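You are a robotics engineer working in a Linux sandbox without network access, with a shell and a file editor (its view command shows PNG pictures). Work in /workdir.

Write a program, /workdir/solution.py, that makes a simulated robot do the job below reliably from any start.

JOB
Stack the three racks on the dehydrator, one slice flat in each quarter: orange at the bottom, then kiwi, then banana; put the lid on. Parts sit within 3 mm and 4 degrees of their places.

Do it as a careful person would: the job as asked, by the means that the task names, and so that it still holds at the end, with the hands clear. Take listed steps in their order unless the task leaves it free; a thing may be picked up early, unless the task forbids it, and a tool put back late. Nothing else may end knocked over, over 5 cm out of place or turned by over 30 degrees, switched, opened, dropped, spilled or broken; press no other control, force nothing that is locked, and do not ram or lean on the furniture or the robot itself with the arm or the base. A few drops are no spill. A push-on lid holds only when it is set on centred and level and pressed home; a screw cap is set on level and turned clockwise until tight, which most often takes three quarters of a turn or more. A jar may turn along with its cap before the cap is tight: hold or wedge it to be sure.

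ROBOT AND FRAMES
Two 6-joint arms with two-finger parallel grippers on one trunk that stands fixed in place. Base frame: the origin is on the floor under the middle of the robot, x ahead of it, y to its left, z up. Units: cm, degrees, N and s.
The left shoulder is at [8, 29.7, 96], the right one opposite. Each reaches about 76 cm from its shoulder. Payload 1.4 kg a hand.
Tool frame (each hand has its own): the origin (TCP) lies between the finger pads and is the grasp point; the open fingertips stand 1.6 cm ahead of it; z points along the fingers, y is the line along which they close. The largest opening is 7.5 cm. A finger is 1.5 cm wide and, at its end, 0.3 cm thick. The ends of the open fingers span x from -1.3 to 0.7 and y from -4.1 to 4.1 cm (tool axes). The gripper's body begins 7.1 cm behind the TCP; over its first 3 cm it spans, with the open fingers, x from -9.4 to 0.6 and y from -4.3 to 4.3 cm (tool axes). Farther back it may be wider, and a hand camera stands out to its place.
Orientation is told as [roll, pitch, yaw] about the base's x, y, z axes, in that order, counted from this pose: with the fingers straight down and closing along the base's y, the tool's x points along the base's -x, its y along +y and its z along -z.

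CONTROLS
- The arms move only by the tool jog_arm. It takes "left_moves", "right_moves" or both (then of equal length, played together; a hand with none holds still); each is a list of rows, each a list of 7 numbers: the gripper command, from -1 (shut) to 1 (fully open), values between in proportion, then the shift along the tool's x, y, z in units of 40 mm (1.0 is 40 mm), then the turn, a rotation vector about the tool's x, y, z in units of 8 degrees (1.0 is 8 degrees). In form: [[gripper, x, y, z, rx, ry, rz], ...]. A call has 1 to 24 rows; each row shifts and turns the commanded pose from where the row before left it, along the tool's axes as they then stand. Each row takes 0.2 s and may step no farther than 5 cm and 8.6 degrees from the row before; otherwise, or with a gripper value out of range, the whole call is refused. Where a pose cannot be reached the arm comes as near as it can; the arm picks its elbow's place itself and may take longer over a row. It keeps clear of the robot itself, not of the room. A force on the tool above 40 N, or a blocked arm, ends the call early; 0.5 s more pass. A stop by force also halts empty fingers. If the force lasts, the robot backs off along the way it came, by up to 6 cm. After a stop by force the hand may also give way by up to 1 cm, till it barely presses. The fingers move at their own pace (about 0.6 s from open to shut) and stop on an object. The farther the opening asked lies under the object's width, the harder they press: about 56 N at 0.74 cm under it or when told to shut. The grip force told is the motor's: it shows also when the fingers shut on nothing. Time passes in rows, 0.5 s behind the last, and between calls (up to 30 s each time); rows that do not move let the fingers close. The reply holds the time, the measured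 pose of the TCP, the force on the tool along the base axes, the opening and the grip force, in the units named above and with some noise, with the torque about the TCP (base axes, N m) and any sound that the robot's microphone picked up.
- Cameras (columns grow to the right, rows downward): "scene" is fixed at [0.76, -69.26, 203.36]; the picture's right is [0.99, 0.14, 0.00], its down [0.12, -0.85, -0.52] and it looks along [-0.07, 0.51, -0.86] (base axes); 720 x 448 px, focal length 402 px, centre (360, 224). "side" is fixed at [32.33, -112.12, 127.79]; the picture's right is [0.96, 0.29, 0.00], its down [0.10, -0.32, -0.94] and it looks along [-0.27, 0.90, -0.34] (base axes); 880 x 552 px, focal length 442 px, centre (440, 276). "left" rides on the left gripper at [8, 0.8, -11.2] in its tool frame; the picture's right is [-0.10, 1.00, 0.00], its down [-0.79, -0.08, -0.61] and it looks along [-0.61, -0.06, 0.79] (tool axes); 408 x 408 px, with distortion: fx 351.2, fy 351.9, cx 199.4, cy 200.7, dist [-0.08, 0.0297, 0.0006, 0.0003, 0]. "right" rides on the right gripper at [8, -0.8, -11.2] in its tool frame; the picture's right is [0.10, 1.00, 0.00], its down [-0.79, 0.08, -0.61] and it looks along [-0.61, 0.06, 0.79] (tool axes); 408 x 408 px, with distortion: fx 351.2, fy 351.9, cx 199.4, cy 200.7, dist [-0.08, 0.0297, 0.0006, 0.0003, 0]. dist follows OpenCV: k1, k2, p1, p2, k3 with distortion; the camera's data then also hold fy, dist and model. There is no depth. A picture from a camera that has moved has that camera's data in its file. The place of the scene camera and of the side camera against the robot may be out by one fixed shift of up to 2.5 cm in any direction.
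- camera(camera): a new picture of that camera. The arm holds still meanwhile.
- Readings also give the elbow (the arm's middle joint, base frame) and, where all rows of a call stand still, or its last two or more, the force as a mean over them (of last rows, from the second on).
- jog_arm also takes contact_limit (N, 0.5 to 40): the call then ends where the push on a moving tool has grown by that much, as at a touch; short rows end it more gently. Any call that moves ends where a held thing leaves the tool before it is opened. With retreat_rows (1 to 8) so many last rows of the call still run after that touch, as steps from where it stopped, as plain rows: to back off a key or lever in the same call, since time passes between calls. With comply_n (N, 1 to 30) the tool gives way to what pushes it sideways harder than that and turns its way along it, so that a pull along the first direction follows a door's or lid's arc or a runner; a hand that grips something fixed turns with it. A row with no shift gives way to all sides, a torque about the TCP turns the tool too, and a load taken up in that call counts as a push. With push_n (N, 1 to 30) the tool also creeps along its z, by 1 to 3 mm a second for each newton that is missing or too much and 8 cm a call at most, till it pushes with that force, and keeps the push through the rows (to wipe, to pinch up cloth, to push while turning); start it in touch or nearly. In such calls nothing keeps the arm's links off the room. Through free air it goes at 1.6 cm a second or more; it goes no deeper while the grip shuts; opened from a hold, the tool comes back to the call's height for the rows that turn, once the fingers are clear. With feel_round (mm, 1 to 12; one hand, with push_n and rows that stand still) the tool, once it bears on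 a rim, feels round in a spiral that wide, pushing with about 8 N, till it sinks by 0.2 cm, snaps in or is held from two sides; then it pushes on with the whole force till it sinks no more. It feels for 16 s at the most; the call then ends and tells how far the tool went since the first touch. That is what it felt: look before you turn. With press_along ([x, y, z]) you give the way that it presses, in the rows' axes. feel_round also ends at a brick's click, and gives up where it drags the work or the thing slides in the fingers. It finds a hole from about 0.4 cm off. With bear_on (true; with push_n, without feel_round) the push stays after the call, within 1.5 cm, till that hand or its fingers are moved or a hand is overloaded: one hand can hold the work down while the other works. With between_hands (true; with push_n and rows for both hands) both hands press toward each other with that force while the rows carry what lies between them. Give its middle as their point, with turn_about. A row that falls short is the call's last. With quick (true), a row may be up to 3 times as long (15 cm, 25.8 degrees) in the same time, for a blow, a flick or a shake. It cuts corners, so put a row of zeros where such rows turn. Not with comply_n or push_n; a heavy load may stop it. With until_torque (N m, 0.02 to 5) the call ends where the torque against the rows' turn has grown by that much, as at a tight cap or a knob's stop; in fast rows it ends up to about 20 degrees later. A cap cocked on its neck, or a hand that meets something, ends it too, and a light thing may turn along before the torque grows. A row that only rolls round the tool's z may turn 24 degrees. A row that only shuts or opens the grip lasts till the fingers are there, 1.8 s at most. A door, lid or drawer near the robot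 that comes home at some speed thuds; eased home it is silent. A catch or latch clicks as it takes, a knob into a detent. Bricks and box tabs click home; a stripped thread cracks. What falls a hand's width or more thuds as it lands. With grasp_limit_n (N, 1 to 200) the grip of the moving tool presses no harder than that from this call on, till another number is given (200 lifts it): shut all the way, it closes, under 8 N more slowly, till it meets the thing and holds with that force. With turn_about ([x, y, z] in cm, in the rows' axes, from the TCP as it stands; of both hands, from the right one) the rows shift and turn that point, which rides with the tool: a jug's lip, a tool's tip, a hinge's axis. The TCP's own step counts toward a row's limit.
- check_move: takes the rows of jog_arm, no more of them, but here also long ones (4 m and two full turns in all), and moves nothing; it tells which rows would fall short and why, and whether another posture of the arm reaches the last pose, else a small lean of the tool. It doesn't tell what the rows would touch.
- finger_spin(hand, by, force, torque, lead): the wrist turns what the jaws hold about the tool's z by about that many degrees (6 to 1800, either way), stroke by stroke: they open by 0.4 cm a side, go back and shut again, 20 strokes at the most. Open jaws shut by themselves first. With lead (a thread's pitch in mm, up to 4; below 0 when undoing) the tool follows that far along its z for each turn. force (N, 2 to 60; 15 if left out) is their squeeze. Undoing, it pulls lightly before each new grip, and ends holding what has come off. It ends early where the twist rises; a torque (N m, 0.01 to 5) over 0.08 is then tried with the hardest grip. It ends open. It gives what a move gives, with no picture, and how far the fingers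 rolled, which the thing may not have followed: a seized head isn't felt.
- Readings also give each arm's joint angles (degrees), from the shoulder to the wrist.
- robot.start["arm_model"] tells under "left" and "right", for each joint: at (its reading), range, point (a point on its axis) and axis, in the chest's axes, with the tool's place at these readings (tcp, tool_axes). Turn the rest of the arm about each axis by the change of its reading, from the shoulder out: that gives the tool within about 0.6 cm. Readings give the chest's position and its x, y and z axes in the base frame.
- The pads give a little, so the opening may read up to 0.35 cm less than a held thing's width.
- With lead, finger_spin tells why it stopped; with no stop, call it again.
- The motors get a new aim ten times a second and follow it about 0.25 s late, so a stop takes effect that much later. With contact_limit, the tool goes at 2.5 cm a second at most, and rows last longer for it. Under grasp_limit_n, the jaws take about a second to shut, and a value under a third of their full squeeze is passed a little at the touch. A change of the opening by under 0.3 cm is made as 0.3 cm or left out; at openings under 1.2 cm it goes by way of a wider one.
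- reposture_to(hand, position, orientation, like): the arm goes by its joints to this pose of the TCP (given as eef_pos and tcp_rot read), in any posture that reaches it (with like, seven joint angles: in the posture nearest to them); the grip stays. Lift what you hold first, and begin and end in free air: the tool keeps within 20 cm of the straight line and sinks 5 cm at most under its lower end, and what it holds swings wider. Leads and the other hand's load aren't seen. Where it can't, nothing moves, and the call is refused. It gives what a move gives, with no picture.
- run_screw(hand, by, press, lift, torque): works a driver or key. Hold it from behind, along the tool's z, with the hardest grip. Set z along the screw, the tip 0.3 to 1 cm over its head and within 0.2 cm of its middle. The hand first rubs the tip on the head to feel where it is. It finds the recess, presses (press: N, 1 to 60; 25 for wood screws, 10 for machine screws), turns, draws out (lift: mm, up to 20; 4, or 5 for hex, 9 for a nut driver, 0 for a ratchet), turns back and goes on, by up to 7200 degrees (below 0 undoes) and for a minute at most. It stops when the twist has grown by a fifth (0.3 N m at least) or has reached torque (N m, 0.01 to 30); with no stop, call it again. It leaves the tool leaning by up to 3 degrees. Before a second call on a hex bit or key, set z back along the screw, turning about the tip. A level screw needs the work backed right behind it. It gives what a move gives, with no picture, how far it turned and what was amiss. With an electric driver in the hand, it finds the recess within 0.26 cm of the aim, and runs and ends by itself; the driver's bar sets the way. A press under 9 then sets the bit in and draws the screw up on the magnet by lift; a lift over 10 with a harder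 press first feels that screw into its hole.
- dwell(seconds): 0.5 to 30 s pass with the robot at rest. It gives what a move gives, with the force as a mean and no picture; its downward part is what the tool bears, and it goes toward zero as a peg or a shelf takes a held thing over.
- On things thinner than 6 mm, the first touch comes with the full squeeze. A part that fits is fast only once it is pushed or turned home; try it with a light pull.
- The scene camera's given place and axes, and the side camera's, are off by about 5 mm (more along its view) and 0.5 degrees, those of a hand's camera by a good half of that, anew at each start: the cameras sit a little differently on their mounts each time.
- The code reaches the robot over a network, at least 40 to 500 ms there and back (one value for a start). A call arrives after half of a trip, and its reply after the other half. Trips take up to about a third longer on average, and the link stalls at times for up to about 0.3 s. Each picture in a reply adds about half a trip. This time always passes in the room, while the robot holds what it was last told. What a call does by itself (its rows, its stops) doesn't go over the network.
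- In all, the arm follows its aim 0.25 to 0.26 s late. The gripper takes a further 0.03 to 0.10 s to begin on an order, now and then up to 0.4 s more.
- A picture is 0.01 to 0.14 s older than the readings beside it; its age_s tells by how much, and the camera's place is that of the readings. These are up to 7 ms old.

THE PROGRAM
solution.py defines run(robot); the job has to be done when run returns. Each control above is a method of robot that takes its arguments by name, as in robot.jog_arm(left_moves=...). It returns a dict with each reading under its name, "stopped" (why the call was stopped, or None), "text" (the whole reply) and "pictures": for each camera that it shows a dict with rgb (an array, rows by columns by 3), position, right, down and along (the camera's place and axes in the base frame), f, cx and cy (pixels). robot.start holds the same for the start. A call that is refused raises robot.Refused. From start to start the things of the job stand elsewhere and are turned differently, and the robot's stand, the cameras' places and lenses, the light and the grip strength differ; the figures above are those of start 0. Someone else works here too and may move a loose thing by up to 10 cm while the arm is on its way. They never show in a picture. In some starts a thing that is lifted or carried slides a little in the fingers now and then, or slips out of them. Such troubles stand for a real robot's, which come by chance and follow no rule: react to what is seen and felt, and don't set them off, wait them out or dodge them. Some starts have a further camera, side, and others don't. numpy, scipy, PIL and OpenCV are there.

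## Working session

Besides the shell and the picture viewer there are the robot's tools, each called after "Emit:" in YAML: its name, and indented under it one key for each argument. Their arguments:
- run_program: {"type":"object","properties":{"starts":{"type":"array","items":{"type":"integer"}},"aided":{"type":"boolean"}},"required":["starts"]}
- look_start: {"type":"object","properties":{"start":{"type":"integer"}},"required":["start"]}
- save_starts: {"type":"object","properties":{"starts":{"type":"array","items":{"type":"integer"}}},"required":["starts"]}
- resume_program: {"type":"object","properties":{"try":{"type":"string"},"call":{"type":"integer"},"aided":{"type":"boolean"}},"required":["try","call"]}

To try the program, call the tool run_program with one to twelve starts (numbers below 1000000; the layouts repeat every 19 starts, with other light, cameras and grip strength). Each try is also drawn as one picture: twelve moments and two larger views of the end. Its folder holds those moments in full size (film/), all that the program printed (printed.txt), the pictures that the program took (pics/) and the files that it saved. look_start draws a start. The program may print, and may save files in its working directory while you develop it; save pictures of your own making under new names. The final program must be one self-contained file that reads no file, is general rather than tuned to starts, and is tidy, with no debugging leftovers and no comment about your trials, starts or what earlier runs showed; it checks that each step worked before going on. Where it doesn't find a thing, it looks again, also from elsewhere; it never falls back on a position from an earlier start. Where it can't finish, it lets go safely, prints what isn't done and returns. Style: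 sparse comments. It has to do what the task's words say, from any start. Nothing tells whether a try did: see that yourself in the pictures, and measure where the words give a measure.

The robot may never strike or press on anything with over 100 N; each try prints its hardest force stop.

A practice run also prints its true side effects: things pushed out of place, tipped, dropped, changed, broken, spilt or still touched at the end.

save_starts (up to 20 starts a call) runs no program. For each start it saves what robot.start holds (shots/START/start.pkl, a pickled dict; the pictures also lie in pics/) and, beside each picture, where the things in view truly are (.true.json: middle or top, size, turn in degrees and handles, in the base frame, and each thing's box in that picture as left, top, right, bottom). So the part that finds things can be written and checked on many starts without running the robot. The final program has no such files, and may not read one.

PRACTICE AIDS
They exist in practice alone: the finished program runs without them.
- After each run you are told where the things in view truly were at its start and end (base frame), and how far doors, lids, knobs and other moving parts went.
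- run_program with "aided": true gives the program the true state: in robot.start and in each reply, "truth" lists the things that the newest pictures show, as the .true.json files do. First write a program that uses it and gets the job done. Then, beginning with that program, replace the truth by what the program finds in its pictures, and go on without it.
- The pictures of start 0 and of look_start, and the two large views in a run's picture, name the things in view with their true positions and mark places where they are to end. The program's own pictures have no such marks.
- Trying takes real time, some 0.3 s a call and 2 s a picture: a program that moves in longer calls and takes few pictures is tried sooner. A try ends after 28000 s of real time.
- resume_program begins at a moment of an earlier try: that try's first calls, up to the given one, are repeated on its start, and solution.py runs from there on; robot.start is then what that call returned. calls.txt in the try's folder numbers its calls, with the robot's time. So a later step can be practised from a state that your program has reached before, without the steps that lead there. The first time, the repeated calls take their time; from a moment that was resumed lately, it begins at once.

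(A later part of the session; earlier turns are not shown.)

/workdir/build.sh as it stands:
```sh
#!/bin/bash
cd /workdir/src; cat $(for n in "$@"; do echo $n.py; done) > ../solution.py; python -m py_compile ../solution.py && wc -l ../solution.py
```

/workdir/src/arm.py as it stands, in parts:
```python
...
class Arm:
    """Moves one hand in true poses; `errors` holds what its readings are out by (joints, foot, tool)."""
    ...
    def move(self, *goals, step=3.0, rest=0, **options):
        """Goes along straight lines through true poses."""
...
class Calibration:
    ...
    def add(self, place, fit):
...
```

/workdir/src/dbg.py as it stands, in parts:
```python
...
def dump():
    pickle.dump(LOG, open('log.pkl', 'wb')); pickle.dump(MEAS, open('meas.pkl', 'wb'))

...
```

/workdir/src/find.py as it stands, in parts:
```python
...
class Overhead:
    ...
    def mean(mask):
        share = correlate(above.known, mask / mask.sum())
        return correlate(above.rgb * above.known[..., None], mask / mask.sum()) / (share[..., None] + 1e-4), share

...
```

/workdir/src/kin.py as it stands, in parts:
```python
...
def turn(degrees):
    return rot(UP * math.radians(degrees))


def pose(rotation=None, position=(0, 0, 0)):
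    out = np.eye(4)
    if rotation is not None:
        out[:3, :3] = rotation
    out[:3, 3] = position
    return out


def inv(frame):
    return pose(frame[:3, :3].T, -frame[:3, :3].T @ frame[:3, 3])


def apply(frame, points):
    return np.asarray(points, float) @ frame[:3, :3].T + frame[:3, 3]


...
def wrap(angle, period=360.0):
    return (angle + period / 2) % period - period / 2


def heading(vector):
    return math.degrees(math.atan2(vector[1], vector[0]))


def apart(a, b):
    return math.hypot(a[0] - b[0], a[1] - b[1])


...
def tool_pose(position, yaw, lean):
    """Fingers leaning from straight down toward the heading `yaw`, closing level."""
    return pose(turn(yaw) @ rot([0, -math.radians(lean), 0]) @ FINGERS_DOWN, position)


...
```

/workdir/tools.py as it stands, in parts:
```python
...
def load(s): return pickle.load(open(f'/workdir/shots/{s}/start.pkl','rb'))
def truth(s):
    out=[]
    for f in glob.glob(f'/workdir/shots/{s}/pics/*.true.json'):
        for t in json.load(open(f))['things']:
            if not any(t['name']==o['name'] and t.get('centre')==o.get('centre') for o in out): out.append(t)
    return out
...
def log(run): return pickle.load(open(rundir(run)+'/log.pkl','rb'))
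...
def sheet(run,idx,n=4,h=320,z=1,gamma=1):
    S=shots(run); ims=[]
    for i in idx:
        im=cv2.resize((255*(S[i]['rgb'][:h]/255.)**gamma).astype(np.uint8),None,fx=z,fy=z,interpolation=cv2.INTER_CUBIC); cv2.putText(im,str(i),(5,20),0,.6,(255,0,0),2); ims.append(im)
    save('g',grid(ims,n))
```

```bash
cd /workdir && grep -v " ck$" runs/009_start2/notes.txt | cut -c1-220 | sed -n 20,140p
```

```text
[60 132 p25] at grasp [ 0.6  0.6  0.6 -0.2 -0.3 -0.1] lag [0. 0. 0. 0. 0. 0.] F [0.2, 0.6, -0.3]
[61 134 p25] grip 2.50 26.10
[64 140 p26] load 0.71 411 [ 0.8  0.3 -1.3  0.1 -0.5 -0.4] err[-15.   1.   6.] t0
[67 145 p26] lower [-0.   0.   0.9  0.1 -0.  -0. ] -0.09 F [1.0, -0.8, 3.1]
[71 150 p27] sits [-0.03  0.02  0.06] [-0.1   0.16  0.21 -0.04] ([38.5, 40.6, 83.8], -138.0, 0, [81.8, 85.8]) ([38.4, 40.6, 78.2], -48.0, 0, [74.0, 82.5])
[71 150 p27] MOVE orange left 6.20 lean 0 [49.23 27.3  76.19] to [30.61 41.03 83.89] True
[73 156 p28] seen orange [ 0.   0.  -4.7  0.1  0.2  0. ] err[-12.   1.   1.] t0
[76 161 p28] at grasp [-0.8  0.5  0.  -0.  -0.   0.2] lag [-0.9  0.6  1.4 -0.2 -0.1  0.2] F [2.1, -0.6, 4.4]
[77 163 p28] grip 5.23 4.90
[80 169 p29] load 1.00 30 [ 2.8 -1.1 -5.   0.3 -2.7  0. ] err[-10.   1.  -0.] t0
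[80 169 p29] rack 0.94 371 [-0.   0.5  0.5 -0.1  0.2 -0.1]
[85 175 p29] at put [ 0.1 -0.6  0.9 -0.1  0.  -0.1] F [0.2, 0.8, 0.0] ([31.7, 41.1, 83.6], 129.0, 0, [83.0, 84.1])
[88 178 p30] laid [-4.09  0.5   0.  ] true (array([ 4.86, -4.91]), 0, 0.4)
[88 178 p30] MOVE orange left 4.37 lean 0 [30.21 41.11 83.86] to [30.62 41.06 83.86] True
[90 182 p31] seen orange [ 0.   0.  -3.5  0.   0.1  0. ] err[-14.   1.   2.] t0
[93 187 p31] at grasp [-1.1  0.7  0.3 -0.1 -0.4 -0.1] lag [-0.8  0.5  0.7 -0.1 -0.1 -0.1] F [-1.3, 0.3, 1.5]
[94 189 p31] grip 5.23 4.60
[97 192 p32] load 1.00 29 [ 3.3 -0.5 -5.   0.3 -2.3  0. ] err[-10.  -0.  -1.] t0
[97 192 p32] rack 0.96 380 [ 1.2 -0.7  0.2 -0.   0.1 -0.2]
[104 201 p32] at put [ 1.1 -0.8  1.8  0.1  0.3 -0.1] F [-0.8, 0.2, -0.1] ([31.9, 40.9, 83.6], 126.0, 0, [83.0, 84.2])
[107 203 p33] laid [2.06 2.96 0.  ] true (array([ 4.28, -4.66]), 0, 0.4)
[107 203 p33] MOVE orange left 5.05 lean 0 [30.86 41.31 83.81] to [30.66 41.01 83.81] True
[109 208 p34] seen orange [ 0.   0.  -4.1  0.   0.2  0. ] err[-15.   2.   1.] t0
[112 213 p34] at grasp [ 0.1 -0.7  0.3  0.1  0.3  0.3] lag [-0.7  0.3  1.4 -0.  -0.3  0.1] F [0.2, 0.1, 1.5]
[113 215 p34] grip 5.11 7.90
[116 219 p35] load 1.00 30 [ 4.2 -0.6 -8.3  0.4 -6.1  0. ] err[-10.  -0.  -3.] t2
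[116 219 p35] rack 0.95 388 [ 0.3 -0.4  0.3 -0.   0.1 -0.1]
[122 226 p35] at put [-0.9  0.2  1.1 -0.  -0.5  0.2] F [0.8, -0.7, 0.4] ([31.7, 40.9, 83.8], 121.0, 4, [82.9, 84.6])
[125 229 p36] laid [-4.51 -1.42  0.  ] true (array([ 4.85, -4.77]), 0, 0.4)
[125 229 p36] MOVE orange left 4.67 lean 0 [30.22 40.85 83.8 ] to [30.67 40.99 83.8 ] True
[127 233 p37] seen orange [ 0.   0.  -4.2  0.  -0.   0. ] err[-14.   1.   1.] t0
[130 238 p37] at grasp [ 0.7  0.1  0.1 -0.1 -0.2 -0. ] lag [-0.5  0.1  1.6  0.1 -0.3 -0. ] F [-0.1, -0.3, 1.7]
[131 240 p37] grip 5.23 3.50
[134 243 p38] load 1.00 30 [ 1.8 -0.4 -4.4  0.2 -2.   0. ] err[-10.   0.  -1.] t0
[134 243 p38] rack 0.89 357 [ 1.6  0.8 -1.2  0.1 -0.2 -0.2]
[138 248 p38] at put [-0.2  0.3  0.5 -0.2 -0.2 -0.3] F [-0.1, 0.5, 1.0] ([31.9, 40.9, 83.3], 119.0, 0, [82.7, 83.8])
[141 251 p39] laid [-0.57 -0.3   0.  ] true (array([ 4.57, -4.79]), 0, 0.4)
[141 251 p39] MOVE orange left 5.96 lean 28 [57.1  15.02 76.02] to [37.07 46.93 83.72] True
[143 261 p40] seen orange [ 0.   0.  -3.3  0.2 -0.5 -0. ] err[-10.   4.   1.] t0
[147 266 p40] at grasp [-0.3 -0.2 -0.8 -0.1  0.1 -0. ] lag [ 0.9 -0.7  1.3  0.1 -0.2  0.6] F [-1.9, 0.2, 1.9]
[148 269 p40] grip 5.23 5.20
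[152 277 p41] load 1.00 29 [ 4.8 -0.6 -3.   0.5 -1.3  0. ] err[-14.  10.  -1.] t1
[152 277 p41] rack 0.95 214 [ 2.9  0.7 -1.3  0.5  0.9  0.4]
[158 284 p41] at put [ 1.3 -0.5  1.1 -0.  -0.  -0. ] F [0.4, -0.7, -0.3] ([38.6, 45.7, 83.4], -51.0, 0, [82.8, 84.0])
[161 287 p42] laid [ 0.35 -5.07  0.  ] true (array([-3.55, -3.8 ]), 0, 0.4)
[161 287 p42] MOVE orange left 5.63 lean 28 [37.22 46.32 83.72] to [43.06 40.34 83.72] True
[163 291 p43] seen orange [ 0.   0.  -2.6  0.1  0.5  0. ] err[-14.   6.   2.] t0
[166 296 p43] at grasp [ 0.3  0.4  0.4  0.1 -0.1  0. ] lag [ 1.2 -1.1  1.   0.1 -0.1  0.3] F [-0.7, -0.2, 0.6]
[167 299 p43] grip 5.06 19.40
[170 304 p44] load 1.00 28 [ 0.9  6.2 -3.2  1.3  0.   0. ] err[-5. -1. -0.] t0
[170 304 p44] rack 0.98 240 [ 0.  -0.4  0.   0.4 -0.5 -0.1]
[175 311 p44] at put [ 0.7  0.   2.  -0.3 -0.1 -0.2] F [-0.3, 0.3, -0.2] ([43.5, 40.4, 83.5], -144.0, 0, [83.0, 84.1])
[178 314 p45] laid [-5.1   1.18  0.  ] true (array([-3.65,  3.42]), 0, 0.4)
[178 314 p45] MOVE orange left 5.75 lean 28 [42.57 40.4  83.57] to [43.08 40.28 83.57] True
[180 318 p46] seen orange [ 0.   0.  -2.7 -0.1 -0.3 -0. ] err[-9.  2. -0.] t0
[183 323 p46] at grasp [ 0.7 -1.1 -0.3 -0.   0.1  0.2] lag [-1.4  1.   0.5 -0.2 -0.3 -0.1] F [0.2, -0.1, 0.9]
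[184 325 p46] grip 5.14 5.80
[187 328 p47] load 1.00 29 [ 4.  -0.9 -2.5 -0.  -1.   0. ] err[-5. -1. -2.] t0
[187 328 p47] rack 0.97 237 [ 0.7  0.6  0.2  0.4 -0.4 -0.1]
[192 334 p47] at put [ 0.4  0.4  0.4 -0.1  0.  -0.1] F [-1.0, -1.1, 0.0] ([43.7, 40.3, 83.3], -147.0, 0, [82.8, 83.9])
[195 338 p48] laid [-2.65  1.89  0.  ] true (array([-3.66,  3.7 ]), 0, 0.4)
[195 338 p48] MOVE orange left 5.76 lean 12 [53.52 21.25 75.82] to [36.55 34.44 83.52] True
[197 344 p49] seen orange [ 0.   0.  -3.9  0.1  0.   0. ] err[-10.   2.  -2.] t0
[200 349 p49] at grasp [ 0.2 -0.1  0.2  0.2 -0.3  0.1] lag [ 0.   0.1  2.4 -0.3 -0.2  0. ] F [-1.7, -0.5, 0.7]
[201 351 p49] grip 5.38 2.20
[204 357 p50] load 1.00 29 [ 6.5  0.5 -6.9  0.4 -2.4  0. ] err[-6. -1. -5.] t0
[204 357 p50] rack 0.90 227 [ 1.1  1.8 -0.9  1.1  0.2  0.3]
[209 363 p50] at put [-0.2  0.1  1.  -0.  -0.2 -0.1] F [-0.5, -0.2, -0.2] ([37.4, 34.6, 83.4], 157.0, 0, [82.8, 83.9])
[212 366 p51] laid [-3.41  2.15  0.  ] true (array([4.91, 3.66]), 0, 0.4)
[212 366 p51] MOVE orange left 5.64 lean 28 [42.55 40.39 83.53] to [43.   40.17 83.53] True
[214 370 p52] seen orange [ 0.   0.  -2.8 -0.3 -0.3  0. ] err[-9. -0. -1.] t0
[217 375 p52] at grasp [ 0.6  0.4  0.6 -0.2 -0.3  0.1] lag [-1.1  0.3  1.3 -0.2 -0.3  0.1] F [-1.1, -0.7, 0.3]
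[218 378 p52] grip 5.14 5.10
[221 381 p53] load 1.00 28 [ 3.6 -0.7 -2.5 -0.3 -0.9  0. ] err[-6. -0. -2.] t1
[221 381 p53] rack 0.97 205 [-0.7  1.4  0.3  0.5 -0.4  0.2]
[228 389 p53] at put [ 0.7  0.4  0.4 -0.2  0.  -0.2] F [-1.1, 0.3, -0.1] ([43.7, 40.5, 83.3], -150.0, 0, [82.8, 83.9])
[231 392 p54] laid [-2.95  3.34  0.  ] true (array([-3.8 ,  3.55]), 0, 0.4)
[231 392 p54] MOVE orange left 4.41 lean 32 [61.23  8.3  75.8 ] to [37.16 46.71 83.5 ] True
[233 399 p55] seen orange [ 0.   0.  -1.6 -0.2 -0.5 -0. ] err[-8. -1.  0.] t0
[237 404 p55] at grasp [-0.1 -0.4 -0.  -0.1  0.1  0.2] lag [ 3.   0.1  3.2 -0.4  0.3  0.2] F [-1.5, 1.1, 2.4]
[238 406 p55] grip 5.26 4.50
[242 415 p56] load 1.00 29 [ 4.9 -2.2 -2.1 -0.  -1.4  0. ] err[-13.  10.  -2.] t1
[242 415 p56] rack 0.92 167 [ 1.9  1.8  0.7 -0.3  1.2  1.1]
[247 421 p56] at put [1.  0.3 1.3 0.3 0.1 0.3] F [0.0, -0.6, 0.0] ([38.8, 45.6, 83.4], 20.0, 1, [82.8, 84.0])
[250 424 p57] laid [ 1.57 -5.07  0.  ] true (array([-3.57, -3.51]), 0, 0.4)
[252 428 p58] FINAL [-1.16  0.69  0.  ] [  3.43 -11.04   0.  ] [-4.59  0.05  0.  ] [-4.38  2.35  0.  ]
[252 428 p58] MOVE orange left 3.82 lean 28 [37.48 45.62 83.58] to [37.14 46.72 83.58] True
[254 433 p59] seen orange [ 0.   0.  -2.6  0.   0.3  0. ] err[-15.   5.   0.] t0
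[257 438 p59] at grasp [-0.4 -0.1  0.4  0.2 -0.1  0.2] lag [ 1.8 -0.5  0.4  0.  -0.1  0.3] F [0.4, -0.3, 0.3]
[258 440 p59] grip 5.35 2.10
[261 444 p60] load 1.00 31 [ 0.3  4.  -1.7  0.4  0.3  0. ] err[-15.   9.  -0.] t0
[261 444 p60] rack 0.95 181 [-2.2  1.4  0.9  0.3 -0.7 -0.4]
[266 450 p60] at put [ 0.5  0.6  0.9 -0.1 -0.1 -0.1] F [-1.5, 0.4, -0.3] ([38.6, 46.2, 83.2], 16.0, 0, [82.6, 83.7])
[269 453 p61] laid [ 0.31 -0.93  0.  ] true (array([-3.82, -4.09]), 0, 0.4)
[269 453 p61] MOVE orange left 4.77 lean 28 [42.08 41.06 83.78] to [42.65 40.43 83.78] True
[271 458 p62] seen orange [ 0.   0.  -3.  -0.3 -0.3 -0. ] err[-13.   2.   2.] t0
[274 464 p62] at grasp [ 0.3 -0.5  0.8 -0.3 -0.2 -0.1] lag [-1.5 -0.2  1.1 -0.2 -0.2  0. ] F [-1.1, -0.2, -0.4]
[275 466 p62] grip 5.11 8.30
[278 469 p63] load 1.00 28 [ 5.4 -1.8 -2.9 -0.4 -1.2  0. ] err[-8.  0. -0.] t0
[278 469 p63] rack 0.84 167 [2.5 0.1 0.9 0.4 1.  0.6]
[281 473 p63] at put [ 0.1 -0.6  1.4 -0.2 -0.   0.3] F [-1.1, 0.0, -0.7] ([43.6, 40.3, 83.4], -142.0, 0, [82.9, 84.0])
[284 476 p64] laid [-5.    0.38  0.  ] true (array([-3.66,  3.56]), 0, 0.4)
[286 479 p65] FINAL [-2.1  2.5  0. ] [ 0.48 -2.    0.  ] [-5.14  2.16  0.  ] [-7.05  2.18  0.  ]
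[286 479 p65] MOVE orange left 5.41 lean 28 [42.   40.43 84.04] to [42.71 40.21 84.04] True
[288 483 p66] seen orange [ 0.   0.  -2.7 -0.2 -0.3 -0. ] err[-13.  -0.   5.] t0
[291 488 p66] at grasp [-0.9  0.3  0.4 -0.1 -0.1  0.1] lag [-1.4 -1.   2.1 -0.4 -0.1  0.1] F [-1.6, -0.9, -0.6]
[292 491 p66] grip 5.23 5.10
[295 494 p67] load 1.00 29 [ 3.4 -1.3 -2.7 -0.6 -0.8  0. ] err[-9. -1.  4.] t1
[295 494 p67] rack 0.97 182 [ 0.2  0.4  0.1  0.4 -0.6 -0.1]
[300 500 p67] at put [ 1.5 -0.3  1.3  0.1 -0.  -0.1] F [0.3, -0.4, -0.3] ([43.7, 40.4, 83.4], -135.0, 0, [82.9, 84.0])
[303 503 p68] laid [-2.69  2.46  0.  ] true (array([-3.87,  3.62]), 0, 0.4)
[305 506 p69] FINAL [-2.01  2.38  0.  ] [ 0.34 -2.24  0.  ] [-5.02  2.08  0.  ] [-4.7   3.96  0.  ]
[307 508 p70] MOVE rack left 7.62 lean 12 [ 8.37 79.23 75.18] to [36.56 40.27 86.28] True
[309 517 p71] seen rack [-0.4 -0.5 -0.5 -0.3 -0.2 -0.2] err[-22.  -3.   8.] t0
[313 522 p71] at grasp [ 0.1 -0.5 -0.1  0.1 -0.1 -0.3] lag [-2.3 -3.6  1.1  0.4 -0.6  0.4] F [0.4, -1.8, 0.2]
[314 525 p71] grip 2.50 26.70
[318 534 p72] load 0.67 392 [ 0.5  2.2 -0.2  0.3 -0.1  0.2] err[-17.  -1.   7.] t0
[322 540 p72] lower [-1.7  0.5  1.4  0.2 -0.   0. ] -0.10 F [-0.1, 0.0, 4.2]
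[326 544 p73] sits [-0.15 -0.08  0.22] [0.27 0.12 0.17 0.32] ([38.4, 40.5, 87.1], 42.0, 0, [85.1, 89.1]) ([38.4, 40.6, 78.2], -48.0, 0, [74.0, 82.5])
[326 544 p73] MOVE kiwi left 7.38 lean 0 [42.8  23.26 76.4 ] to [30.18 40.69 87.4 ] True
[328 553 p74] seen kiwi [ 0.   0.   0.2 -0.   0.2 -0. ] err[-18.  -3.   8.] t0
```

View /workdir/start0/pics/000_scene.png

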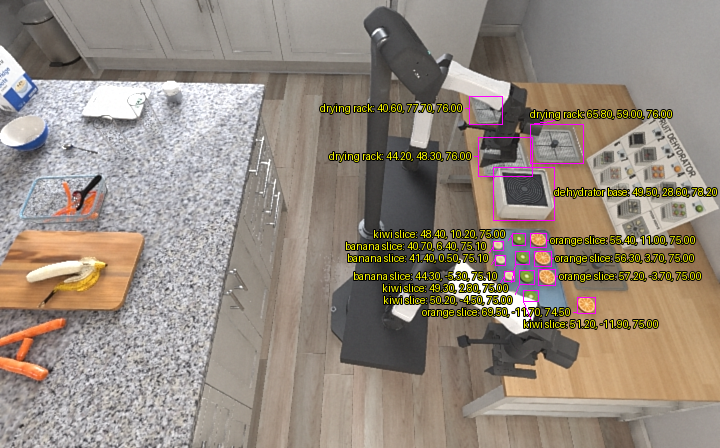

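```bash
cd /workdir && python c4.py 9 orange kiwi | awk 'NR%2==0' | cut -c1-120 | head -70; grep -v " ck$" runs/009_start2/notes.txt | cut -c1-200 | sed -n 141,200p
```

```text
32 orange HELD 5.23 [-0.18 -0.08  2.55  2.49] el 55 d 14 n 44
38 orange HELD 5.23 [-0.14  0.02  2.57  2.53] el 56 d 15 n 45
44 orange HELD 5.11 [-0.21  0.11  2.47  2.43] el 28 d 14 n 44
50 orange HELD 5.11 [-0.33 -0.18  2.58  2.49] el 44 d 15 n 45
56 orange HELD 5.26 [-0.07 -0.04  2.4   2.41] el 24 d 14 n 46
58 orange rest      [-0.12 -0.07  2.58  2.56] el 62 d 23 n 60
58 orange rest      [-0.07  0.03  2.55  2.58] el 56 d 24 n 43
63 orange HELD 5.11 [ 0.1  -0.11  2.56  2.37] el 26 d 14 n 44
65 orange rest      [-0.18  0.03  2.57  2.57] el 62 d 23 n 60
65 orange rest      [-0.06  0.07  2.55  2.58] el 56 d 25 n 48
69 orange rest      [-0.02  0.03  2.56  2.58] el 75 d 21 n 50
69 orange rest      [-0.04  0.01  2.59  2.56] el 51 d 26 n 60
70 orange rest      [-0.01  0.02  2.58  2.59] el 76 d 21 n 50
70 orange rest      [-0.04 -0.01  2.58  2.57] el 51 d 26 n 60
75 kiwi HELD 4.06 [-0.13  0.02  2.15  1.94] el 55 d 14 n 42
83 kiwi HELD 4.08 [-0.01 -0.13  2.16  1.92] el 27 d 15 n 44
91 kiwi HELD 4.06 [-0.13 -0.    2.07  1.91] el 28 d 15 n 42
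98 kiwi HELD 4.08 [0.08 0.3  2.11 1.92] el 27 d 15 n 44
109 kiwi HELD 4.03 [-0.05 -0.02  2.05  1.88] el 28 d 15 n 45
[332 559 p74] at grasp [ 0.6  0.1 -0.2 -0.1 -0.2  0.1] lag [-2.2  1.2  3.2 -1.  -0.2  0.2] F [-1.7, -0.4, 0.1]
[333 562 p74] grip 4.06 2.70
[336 568 p75] load none err[-19.  -2.   6.] t1
[336 568 p75] rack 0.91 398 [ 0.5 -0.7  0.6 -0.4  0.  -0.2]
[339 572 p75] at put [-0.6  0.4  0.7 -0.4 -0.   0.1] F [-0.9, -0.6, -0.1] ([32.1, 40.9, 86.4], 133.0, 0, [85.8, 87.0])
[342 575 p76] laid [-0.37  0.54  0.  ] true (array([-4.41,  4.51]), 0, 0.4)
[342 575 p76] MOVE kiwi left 7.31 lean 28 [54.77  4.3  76.42] to [42.56 40.05 87.42] True
[345 587 p77] seen kiwi [ 0.   0.   2.  -0.2 -0.1  0. ] err[-15.  -4.  10.] t0
[349 593 p77] at grasp [ 0.1  0.7  0.1 -0.2  0.1  0.2] lag [-0.1 -0.2  5.1 -0.8 -0.1  0.5] F [-2.0, 1.1, 1.1]
[350 595 p77] grip 3.89 3.90
[352 598 p77] TROUBLE the fingers missed the kiwi
[352 598 p77] MOVE kiwi left 7.31 lean 28 [54.71  4.17 76.42] to [42.56 40.05 87.42] True
[354 603 p78] seen kiwi [ 0.   0.   3.3 -0.3 -0.2  0. ] err[-14.  -2.  12.] t0
[358 609 p78] at grasp [ 0.4  0.4 -0.7 -0.2  0.2  0.1] lag [ 0.4 -0.9  5.2 -0.3 -0.2  0.7] F [-1.8, 0.8, 4.1]
[359 611 p78] grip 3.86 3.20
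[361 614 p78] TROUBLE the fingers missed the kiwi
[361 614 p78] MOVE kiwi left 7.30 lean 28 [50.86 10.61 76.42] to [42.56 40.05 87.42] True
[363 618 p79] seen kiwi [ 0.   0.   2.6 -0.1 -0.1  0. ] err[-15.  -3.  11.] t0
[367 624 p79] at grasp [-0.9 -0.1  0.  -0.   0.   0.3] lag [ 0.3 -0.7  3.9 -0.7 -0.2  0.5] F [0.2, -0.7, 0.8]
[368 626 p79] grip 4.03 2.70
[371 633 p80] load 1.00 26 [12.1 -5.4 -6.4 -0.3 -2.7  0. ] err[-3. -2.  1.] t1
[371 633 p80] rack 0.90 239 [ 1.4  0.1  2.5 -0.1  0.5  0.7]
[378 641 p80] at put [ 0.4  0.4  0.8 -0.1 -0.3  0.1] F [-0.3, 0.2, 0.5] ([43.0, 40.3, 87.0], -116.0, 0, [86.5, 87.6])
[381 644 p81] laid [-12.9   0.5   0. ] true (array([ 3.28, -3.23]), 0, 0.4)
[381 644 p81] MOVE kiwi left 6.18 lean 28 [41.14 40.09 87.58] to [42.43 40.04 87.58] True
[383 649 p82] seen kiwi [ 0.   0.   0.  -0.1  0.1  0. ] err[-19.  -1.  10.] t0
[387 655 p82] at grasp [-0.9  0.4 -0.3 -0.2 -0.2  0.1] lag [-1.8 -1.7  0.8 -0.9 -0.3  0.6] F [0.2, 0.5, 0.5]
[388 657 p82] grip 4.08 2.50
[391 659 p83] load 1.00 27 [13.2 -0.9 -7.2  0.3 -2.5 -0. ] err[-5. -3.  3.] t1
[391 659 p83] rack 0.81 216 [ 2.6 -0.2  1.2  0.4  0.6  0.6]
[398 667 p83] at put [0.7 0.1 1.7 0.1 0.2 0.1] F [0.5, 0.0, 0.3] ([43.1, 40.1, 87.0], -113.0, 0, [86.5, 87.6])
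[401 670 p84] laid [-12.09   0.23   0.  ] true (array([ 3.23, -3.44]), 0, 0.4)
[401 670 p84] MOVE kiwi left 6.39 lean 28 [41.15 40.02 87.74] to [42.36 39.99 87.74] True
[403 675 p85] seen kiwi [ 0.   0.  -0.1 -0.   0.   0. ] err[-19.  -1.  11.] t0
[407 681 p85] at grasp [-1.   0.4  0.3 -0.3 -0.3  0.2] lag [-1.6 -1.6  0.7 -0.9 -0.5  0.6] F [-0.9, -0.7, -0.3]
[408 683 p85] grip 3.91 3.80
[410 685 p85] TROUBLE the fingers missed the kiwi
[410 685 p85] MOVE kiwi left 6.51 lean 28 [41.16 39.97 87.74] to [42.36 39.99 87.74] True
[412 688 p86] seen kiwi [ 0.   0.  -0.3 -0.1  0.1  0. ] err[-19.  -2.  11.] t0
[416 694 p86] at grasp [-1.1 -0.1 -0.7 -0.1 -0.1  0.1] lag [-1.4 -1.2  1.5 -0.8 -0.3  0.6] F [-0.3, -0.9, -0.3]
[417 696 p86] grip 4.06 2.80
[420 699 p87] load 1.00 27 [14.  -1.  -7.8  0.2 -2.4 -0. ] err[-5. -3.  5.] t1
[420 699 p87] rack 0.91 245 [ 0.2  2.4  1.  -0.5 -0.4 -0.7]
[426 706 p87] at put [0.5 0.9 1.5 0.2 0.2 0.1] F [-0.7, 0.3, -0.4] ([43.0, 40.3, 87.1], -111.0, 0, [86.5, 87.6])
[429 709 p88] laid [-13.31   2.01   0.  ] true (array([ 3.28, -3.23]), 0, 0.4)
[429 709 p88] MOVE kiwi left 5.85 lean 28 [40.84 40.47 87.86] to [42.17 40.27 87.86] True
[431 714 p89] seen kiwi [ 0.   0.  -0.2  0.   0.1 -0. ] err[-22.   1.  12.] t0
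[436 721 p89] at grasp [-0.6  0.1 -0.2 -0.2 -0.2  0.2] lag [-3.  -0.4  1.5 -0.9 -0.5  0.5] F [0.0, -0.5, -1.2]
[437 723 p89] grip 3.84 6.40
[439 725 p89] TROUBLE the fingers missed the kiwi
[439 725 p89] MOVE kiwi left 6.03 lean 28 [40.84 40.36 87.86] to [42.17 40.27 87.86] True
[441 729 p90] seen kiwi [ 0.   0.  -0.3 -0.   0.1 -0. ] err[-21.  -1.  12.] t0
[445 735 p90] at grasp [-0.7  0.4 -0.4 -0.1 -0.1  0.1] lag [-2.2 -1.7  1.1 -1.  -0.4  0.4] F [-1.6, 0.8, -0.6]
[446 737 p90] grip 4.06 2.50
[449 740 p91] load 1.00 27 [13.9 -1.1 -7.5  0.1 -2.5 -0. ] err[-7. -0.  5.] t1
[449 740 p91] rack 0.93 249 [ 0.6  0.   0.9  0.4 -0.2 -0.1]
[457 749 p91] at put [ 0.4 -0.4  1.   0.1  0.  -0. ] F [0.2, -1.6, 0.3] ([42.9, 40.3, 87.1], -109.0, 0, [86.5, 87.6])
[460 752 p92] laid [-14.15   0.56   0.  ] true (array([ 3.14, -3.23]), 0, 0.4)
[460 752 p92] MOVE kiwi left 5.94 lean 28 [40.78 40.26 87.88] to [42.2  40.21 87.88] True
[462 755 p93] seen kiwi [ 0.   0.  -0.5 -0.   0.   0. ] err[-21.   1.  12.] t0
```

```bash
cd /workdir && python -c "
from tools import *
sheet(9,[28,29,30,40,41,42,44,50,74,75,76,77],4,408,1)"
```

```text
(no output)
```

View /workdir/v/g.png

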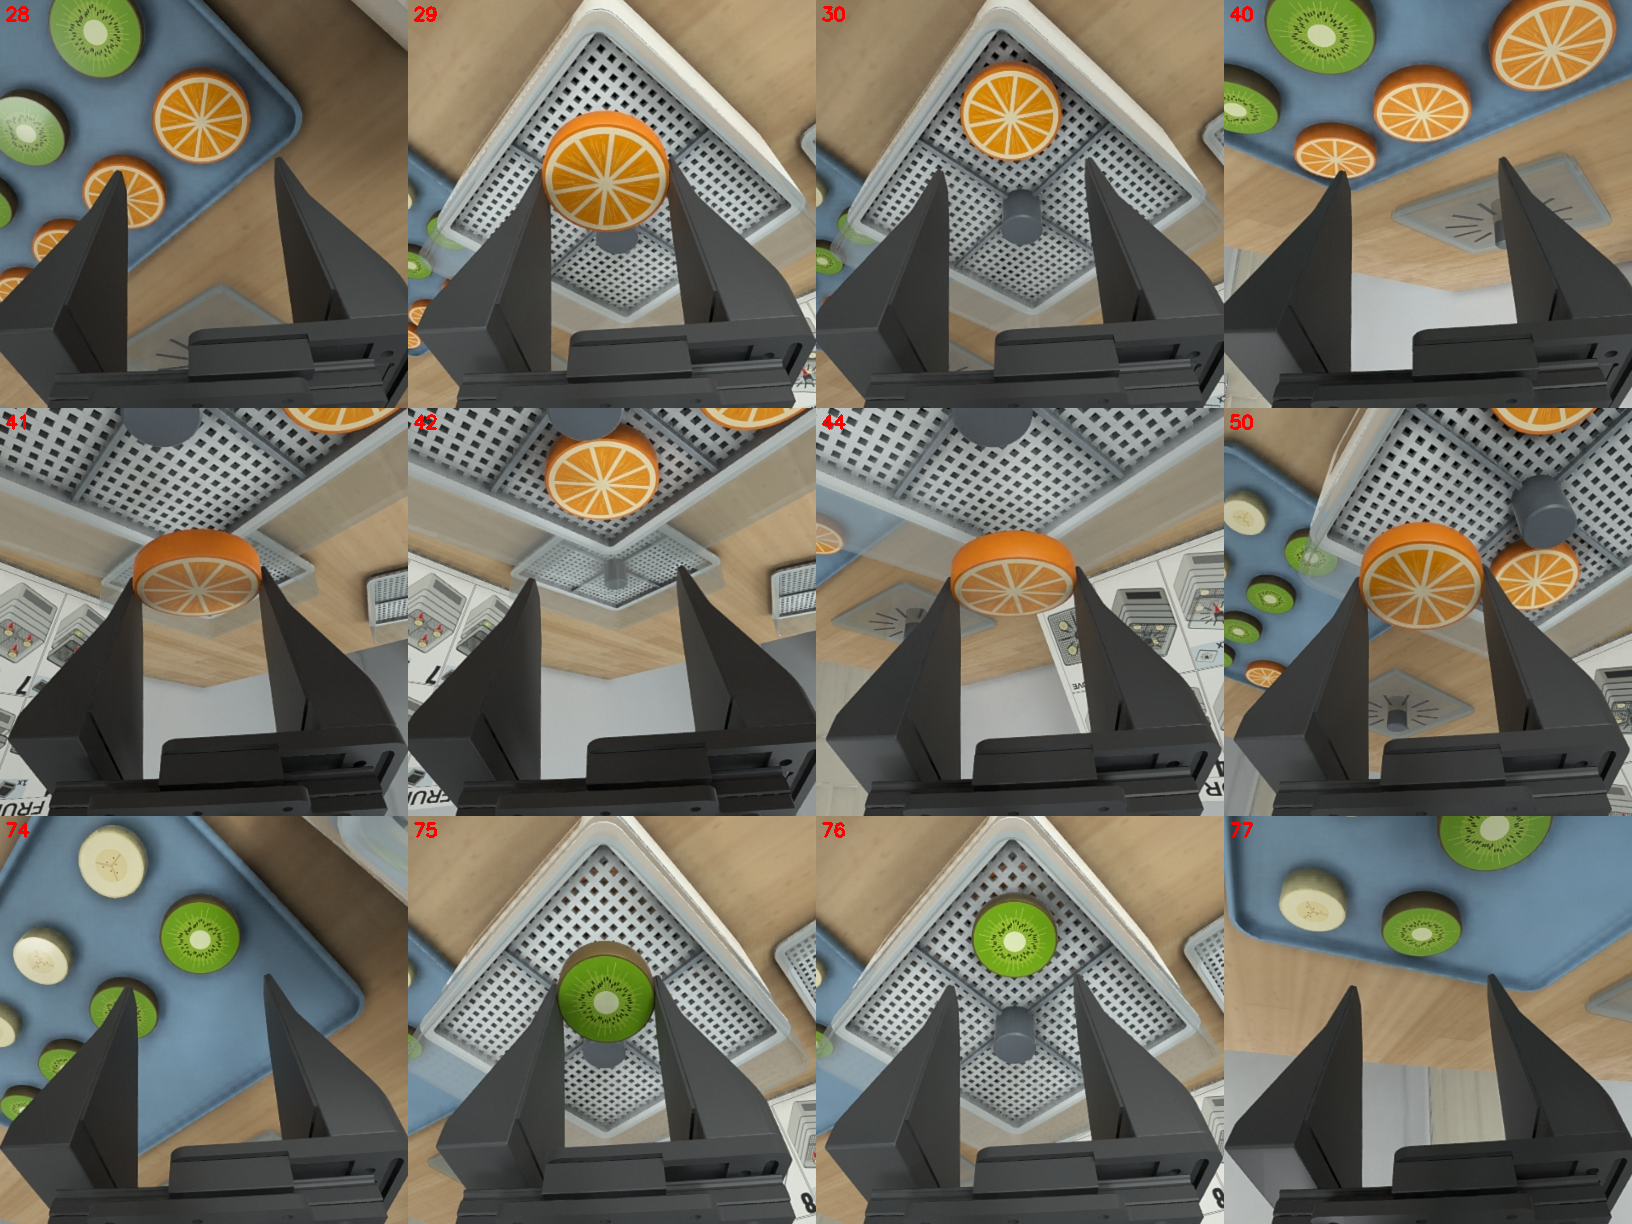

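```bash
cd /workdir && python -c "
from tools import *
import collections
S=collections.defaultdict(set)
for s in range(19):
    for t in truth(s): S[t['name']].add(tuple(t['size']))
print(dict(S))
L=log(9)
for i in list(range(74,90))+list(range(331,343))+list(range(366,381)):
    n,k,r=L[i]
    if n=='jog_arm': print(i,len(k['left_moves']),round((k['left_moves'][0][0]+1)*3.75,2),k.get('grasp_limit_n'),r['left_finger_gap'],r['left_grasp_force'],r['time'])
print(L[333][2]['text'][:1500])
for s in range(19):
    T=truth(s); print(s,[(t['name'][:3],t['centre'][:2]) for t in T if 'lid' in t['name'] or 'base' in t['name']])
"
```

```text
{'dehydrator base': {(18.0, 18.0, 8.5)}, 'drying rack': {(18.0, 18.0, 4.0)}, 'orange slice': {(5.5, 5.5, 1.1)}, 'kiwi slice': {(4.6, 4.6, 1.1)}, 'banana slice': {(3.3, 3.3, 1.3)}, 'dehydrator lid': {(18.0, 18.0, 3.9)}}
74 4 6.6 None 6.62 0.0 158.6
75 4 6.6 None 6.62 0.0 160.0
76 2 6.6 None 6.6 0.0 161.0
77 3 0.0 3.5 5.23 4.9 163.0
78 2 0.0 None 5.23 6.0 164.1
79 19 0.0 None 5.23 5.1 168.8
81 2 0.0 None 5.23 5.6 170.2
82 4 0.0 None 5.23 4.7 171.6
83 2 0.0 None 5.23 5.1 172.7
84 3 0.0 None 5.23 5.4 173.9
85 2 0.0 None 5.23 5.0 174.9
86 3 6.1 None 6.12 0.0 176.3
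87 5 6.1 None 6.12 0.1 178.0
89 2 6.6 None 6.62 0.0 182.4
331 5 5.7 None 5.69 0.0 558.4
332 2 5.7 None 5.69 0.0 559.4
333 3 0.0 3.5 4.06 2.7 561.5
334 2 0.0 None 4.06 2.8 562.5
335 20 0.0 None 4.06 2.8 567.6
337 4 0.0 None 4.06 2.1 569.6
338 2 0.0 None 4.06 2.3 570.6
339 3 0.0 None 4.06 2.3 571.8
340 3 5.2 None 5.16 0.1 573.3
341 5 5.2 None 5.16 0.1 574.9
366 2 5.7 None 5.69 0.0 622.4
367 5 5.7 None 5.69 0.1 624.0
368 3 0.0 3.5 4.03 2.7 626.0
369 2 0.0 None 4.03 3.1 627.0
370 24 0.0 None 4.03 2.4 632.7
372 2 0.0 None 4.03 2.6 634.2
373 2 0.0 None 4.03 2.5 635.3
374 2 0.0 None 4.03 2.9 636.4
375 4 0.0 None 4.03 3.1 637.8
376 2 0.0 None 4.03 2.3 638.8
377 3 0.0 None 4.03 2.8 640.0
378 2 0.0 None 4.03 2.4 641.0
379 3 5.2 None 5.23 0.1 642.5
380 5 5.2 None 5.23 0.1 644.1
time: 561.5
left_eef_pos: [44.85, 23.2, 76.24]
left_tcp_rot: [-0.4, -4.2, -9.4]
left_ft_force: [-1.6, 0.5, -0.5]
left_mean force: [-0.05, 0.11, 0.56]
left_ft_torque: [0.0, -0.01, -0.01]
left_finger_gap: 4.06
left_grasp_force: 2.7
left_joint angles: [9.7, 45.9, 0.0, 91.1, 38.7, 89.6, 0.4]
left_elbow: [26.71, 26.42, 114.4]
right_eef_pos: [24.21, -51.58, 98.8]
right_tcp_rot: [0.5, -3.1, -52.5]
right_ft_force: [0.3, -1.0, 0.5]
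right_mean force: [0.04, -0.11, 0.31]
right_ft_torque: [0.02, 0.03, -0.02]
right_finger_gap: 7.49
right_grasp_force: 0.1
right_joint angles: [-50.4, 8.9, 0.0, 92.6, 75.3, 89.6, 2.1]
right_elbow: [9.88, -34.71, 122.08]
left joints allow a turn about the tool's z of: [120.0, -120.0]
chest position: [0.0, -0.01, 96.0]
chest axes: [[1.0, 0.0, 0.0], [0.0, 1.0, 0.0], [0.0, 0.0, 1.0]]
0 [('deh', [49.5, 28.6])]
1 [('deh', [50.6, 27.7])]
2 [('deh', [38.4, 40.6])]
3 [('deh', [55.7, 9.7])]
4 [('deh', [49.3, 18.4])]
5 [('deh', [44.5, 38.1])]
6 [('deh', [53.6, 19.1])]
7 [('deh', [55.0, 19.4])]
8 [('deh', [40.3, 38.2])]
9 [('deh', [40.5, 39.8])]
10 [('deh', [55.4, 7.8])]
11 [('deh', [35.7, 37.0])]
12 [('deh', [56.8, 2.7])]
13 [('deh', [40.8, 37.3])]
14 [('deh', [55.0, 11.9]), ('deh', [74.0, -23.0])]
15 [('deh', [52.0, 30.3])]
16 [('deh', [49.5, 29.9])]
17 [('deh', [53.8, 21.7])]
18 [('deh', [53.6, 16.9])]
```

```bash
cd /workdir && cat > d1.py <<'E'
from off import *
import glob
known={}
for d in sorted(glob.glob('runs/*')):
    s=int(d.split('start')[1])%19
    try: L=pickle.load(open(d+'/log.pkl','rb'))
    except Exception as e: continue
    for l in L:
        r=l[2] if isinstance(l,tuple) else l
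        for t in (r.get('truth') or []) if isinstance(r,dict) else []:
            if 'lid' in t['name']: known.setdefault(s,t)
known[14]=[t for t in truth(14) if 'lid' in t['name']][0]
known.setdefault(12,None)
rel=[]
for s in range(19):
    T=truth(s); b=[t for t in T if 'base' in t['name']][0]
    k=np.array([t['centre'] for t in T if 'kiwi' in t['name']])
    a=heading(k.mean(0)-b['centre']); y=b['yaw']; y=a+90+wrap(y-a-90,90)
    B=pose(turn(y),b['centre']); est=apply(B,[22,-33,0])
    o=''
    if known.get(s): o=str(apply(inv(B),known[s]['centre'])[:2])+str(known[s]['centre'])+str(known[s]['yaw'])
    print(s,b['centre'][:2],round(y),'est',est[:2].round(),round(apart(est,(6,30))),round(apart(est,(6,-30))),o)
E
python d1.py
```

```text
0 [49.5, 28.6] 5 est [74. -2.] 76 74 
1 [50.6, 27.7] 1 est [73. -5.] 76 72 
2 [38.4, 40.6] 42 est [77. 31.] 71 93 
3 [55.7, 9.7] -1 est [ 77. -24.] 89 71 
4 [49.3, 18.4] -25 est [ 55. -21.] 71 50 
5 [44.5, 38.1] -22 est [53. -1.] 56 55 
6 [53.6, 19.1] 8 est [ 80. -11.] 84 77 
7 [55.0, 19.4] -8 est [ 72. -16.] 81 68 
8 [40.3, 38.2] -6 est [59.  3.] 59 62 
9 [40.5, 39.8] 0 est [62.  7.] 61 67 
10 [55.4, 7.8] 9 est [ 82. -21.] 92 77 
11 [35.7, 37.0] -13 est [50. -0.] 53 53 
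12 [56.8, 2.7] -3 est [ 77. -31.] 94 71 
13 [40.8, 37.3] -9 est [57.  1.] 59 60 
14 [55.0, 11.9] 1 est [ 78. -21.] 88 72 [ 18.39 -35.23][74.0, -23.0, 75.9]88.0
15 [52.0, 30.3] -6 est [70. -5.] 73 69 
16 [49.5, 29.9] -2 est [70. -4.] 73 69 
17 [53.8, 21.7] -16 est [ 66. -16.] 76 61 
18 [53.6, 16.9] -3 est [ 74. -17.] 83 69 
```

```bash
cd /workdir && cat > src/exp5.py <<'E'

import pickle
def run(robot):
    arms = [Arm(robot, h) for h in ("left", "right")]
    for arm, s in zip(arms, (1, -1)):
        foot = arm.kin.foot * [1, 1, 0]
        arm.move(pose(turn(75 * s), foot) @ tool_pose((25, 0, 104), 0, 0), step=4)
    out = [robot.camera(camera="scene")]
    pickle.dump(out, open("log.pkl", "wb"))
E
./build.sh kin see models parts find arm room exp5
```

```text
1071 ../solution.py
```

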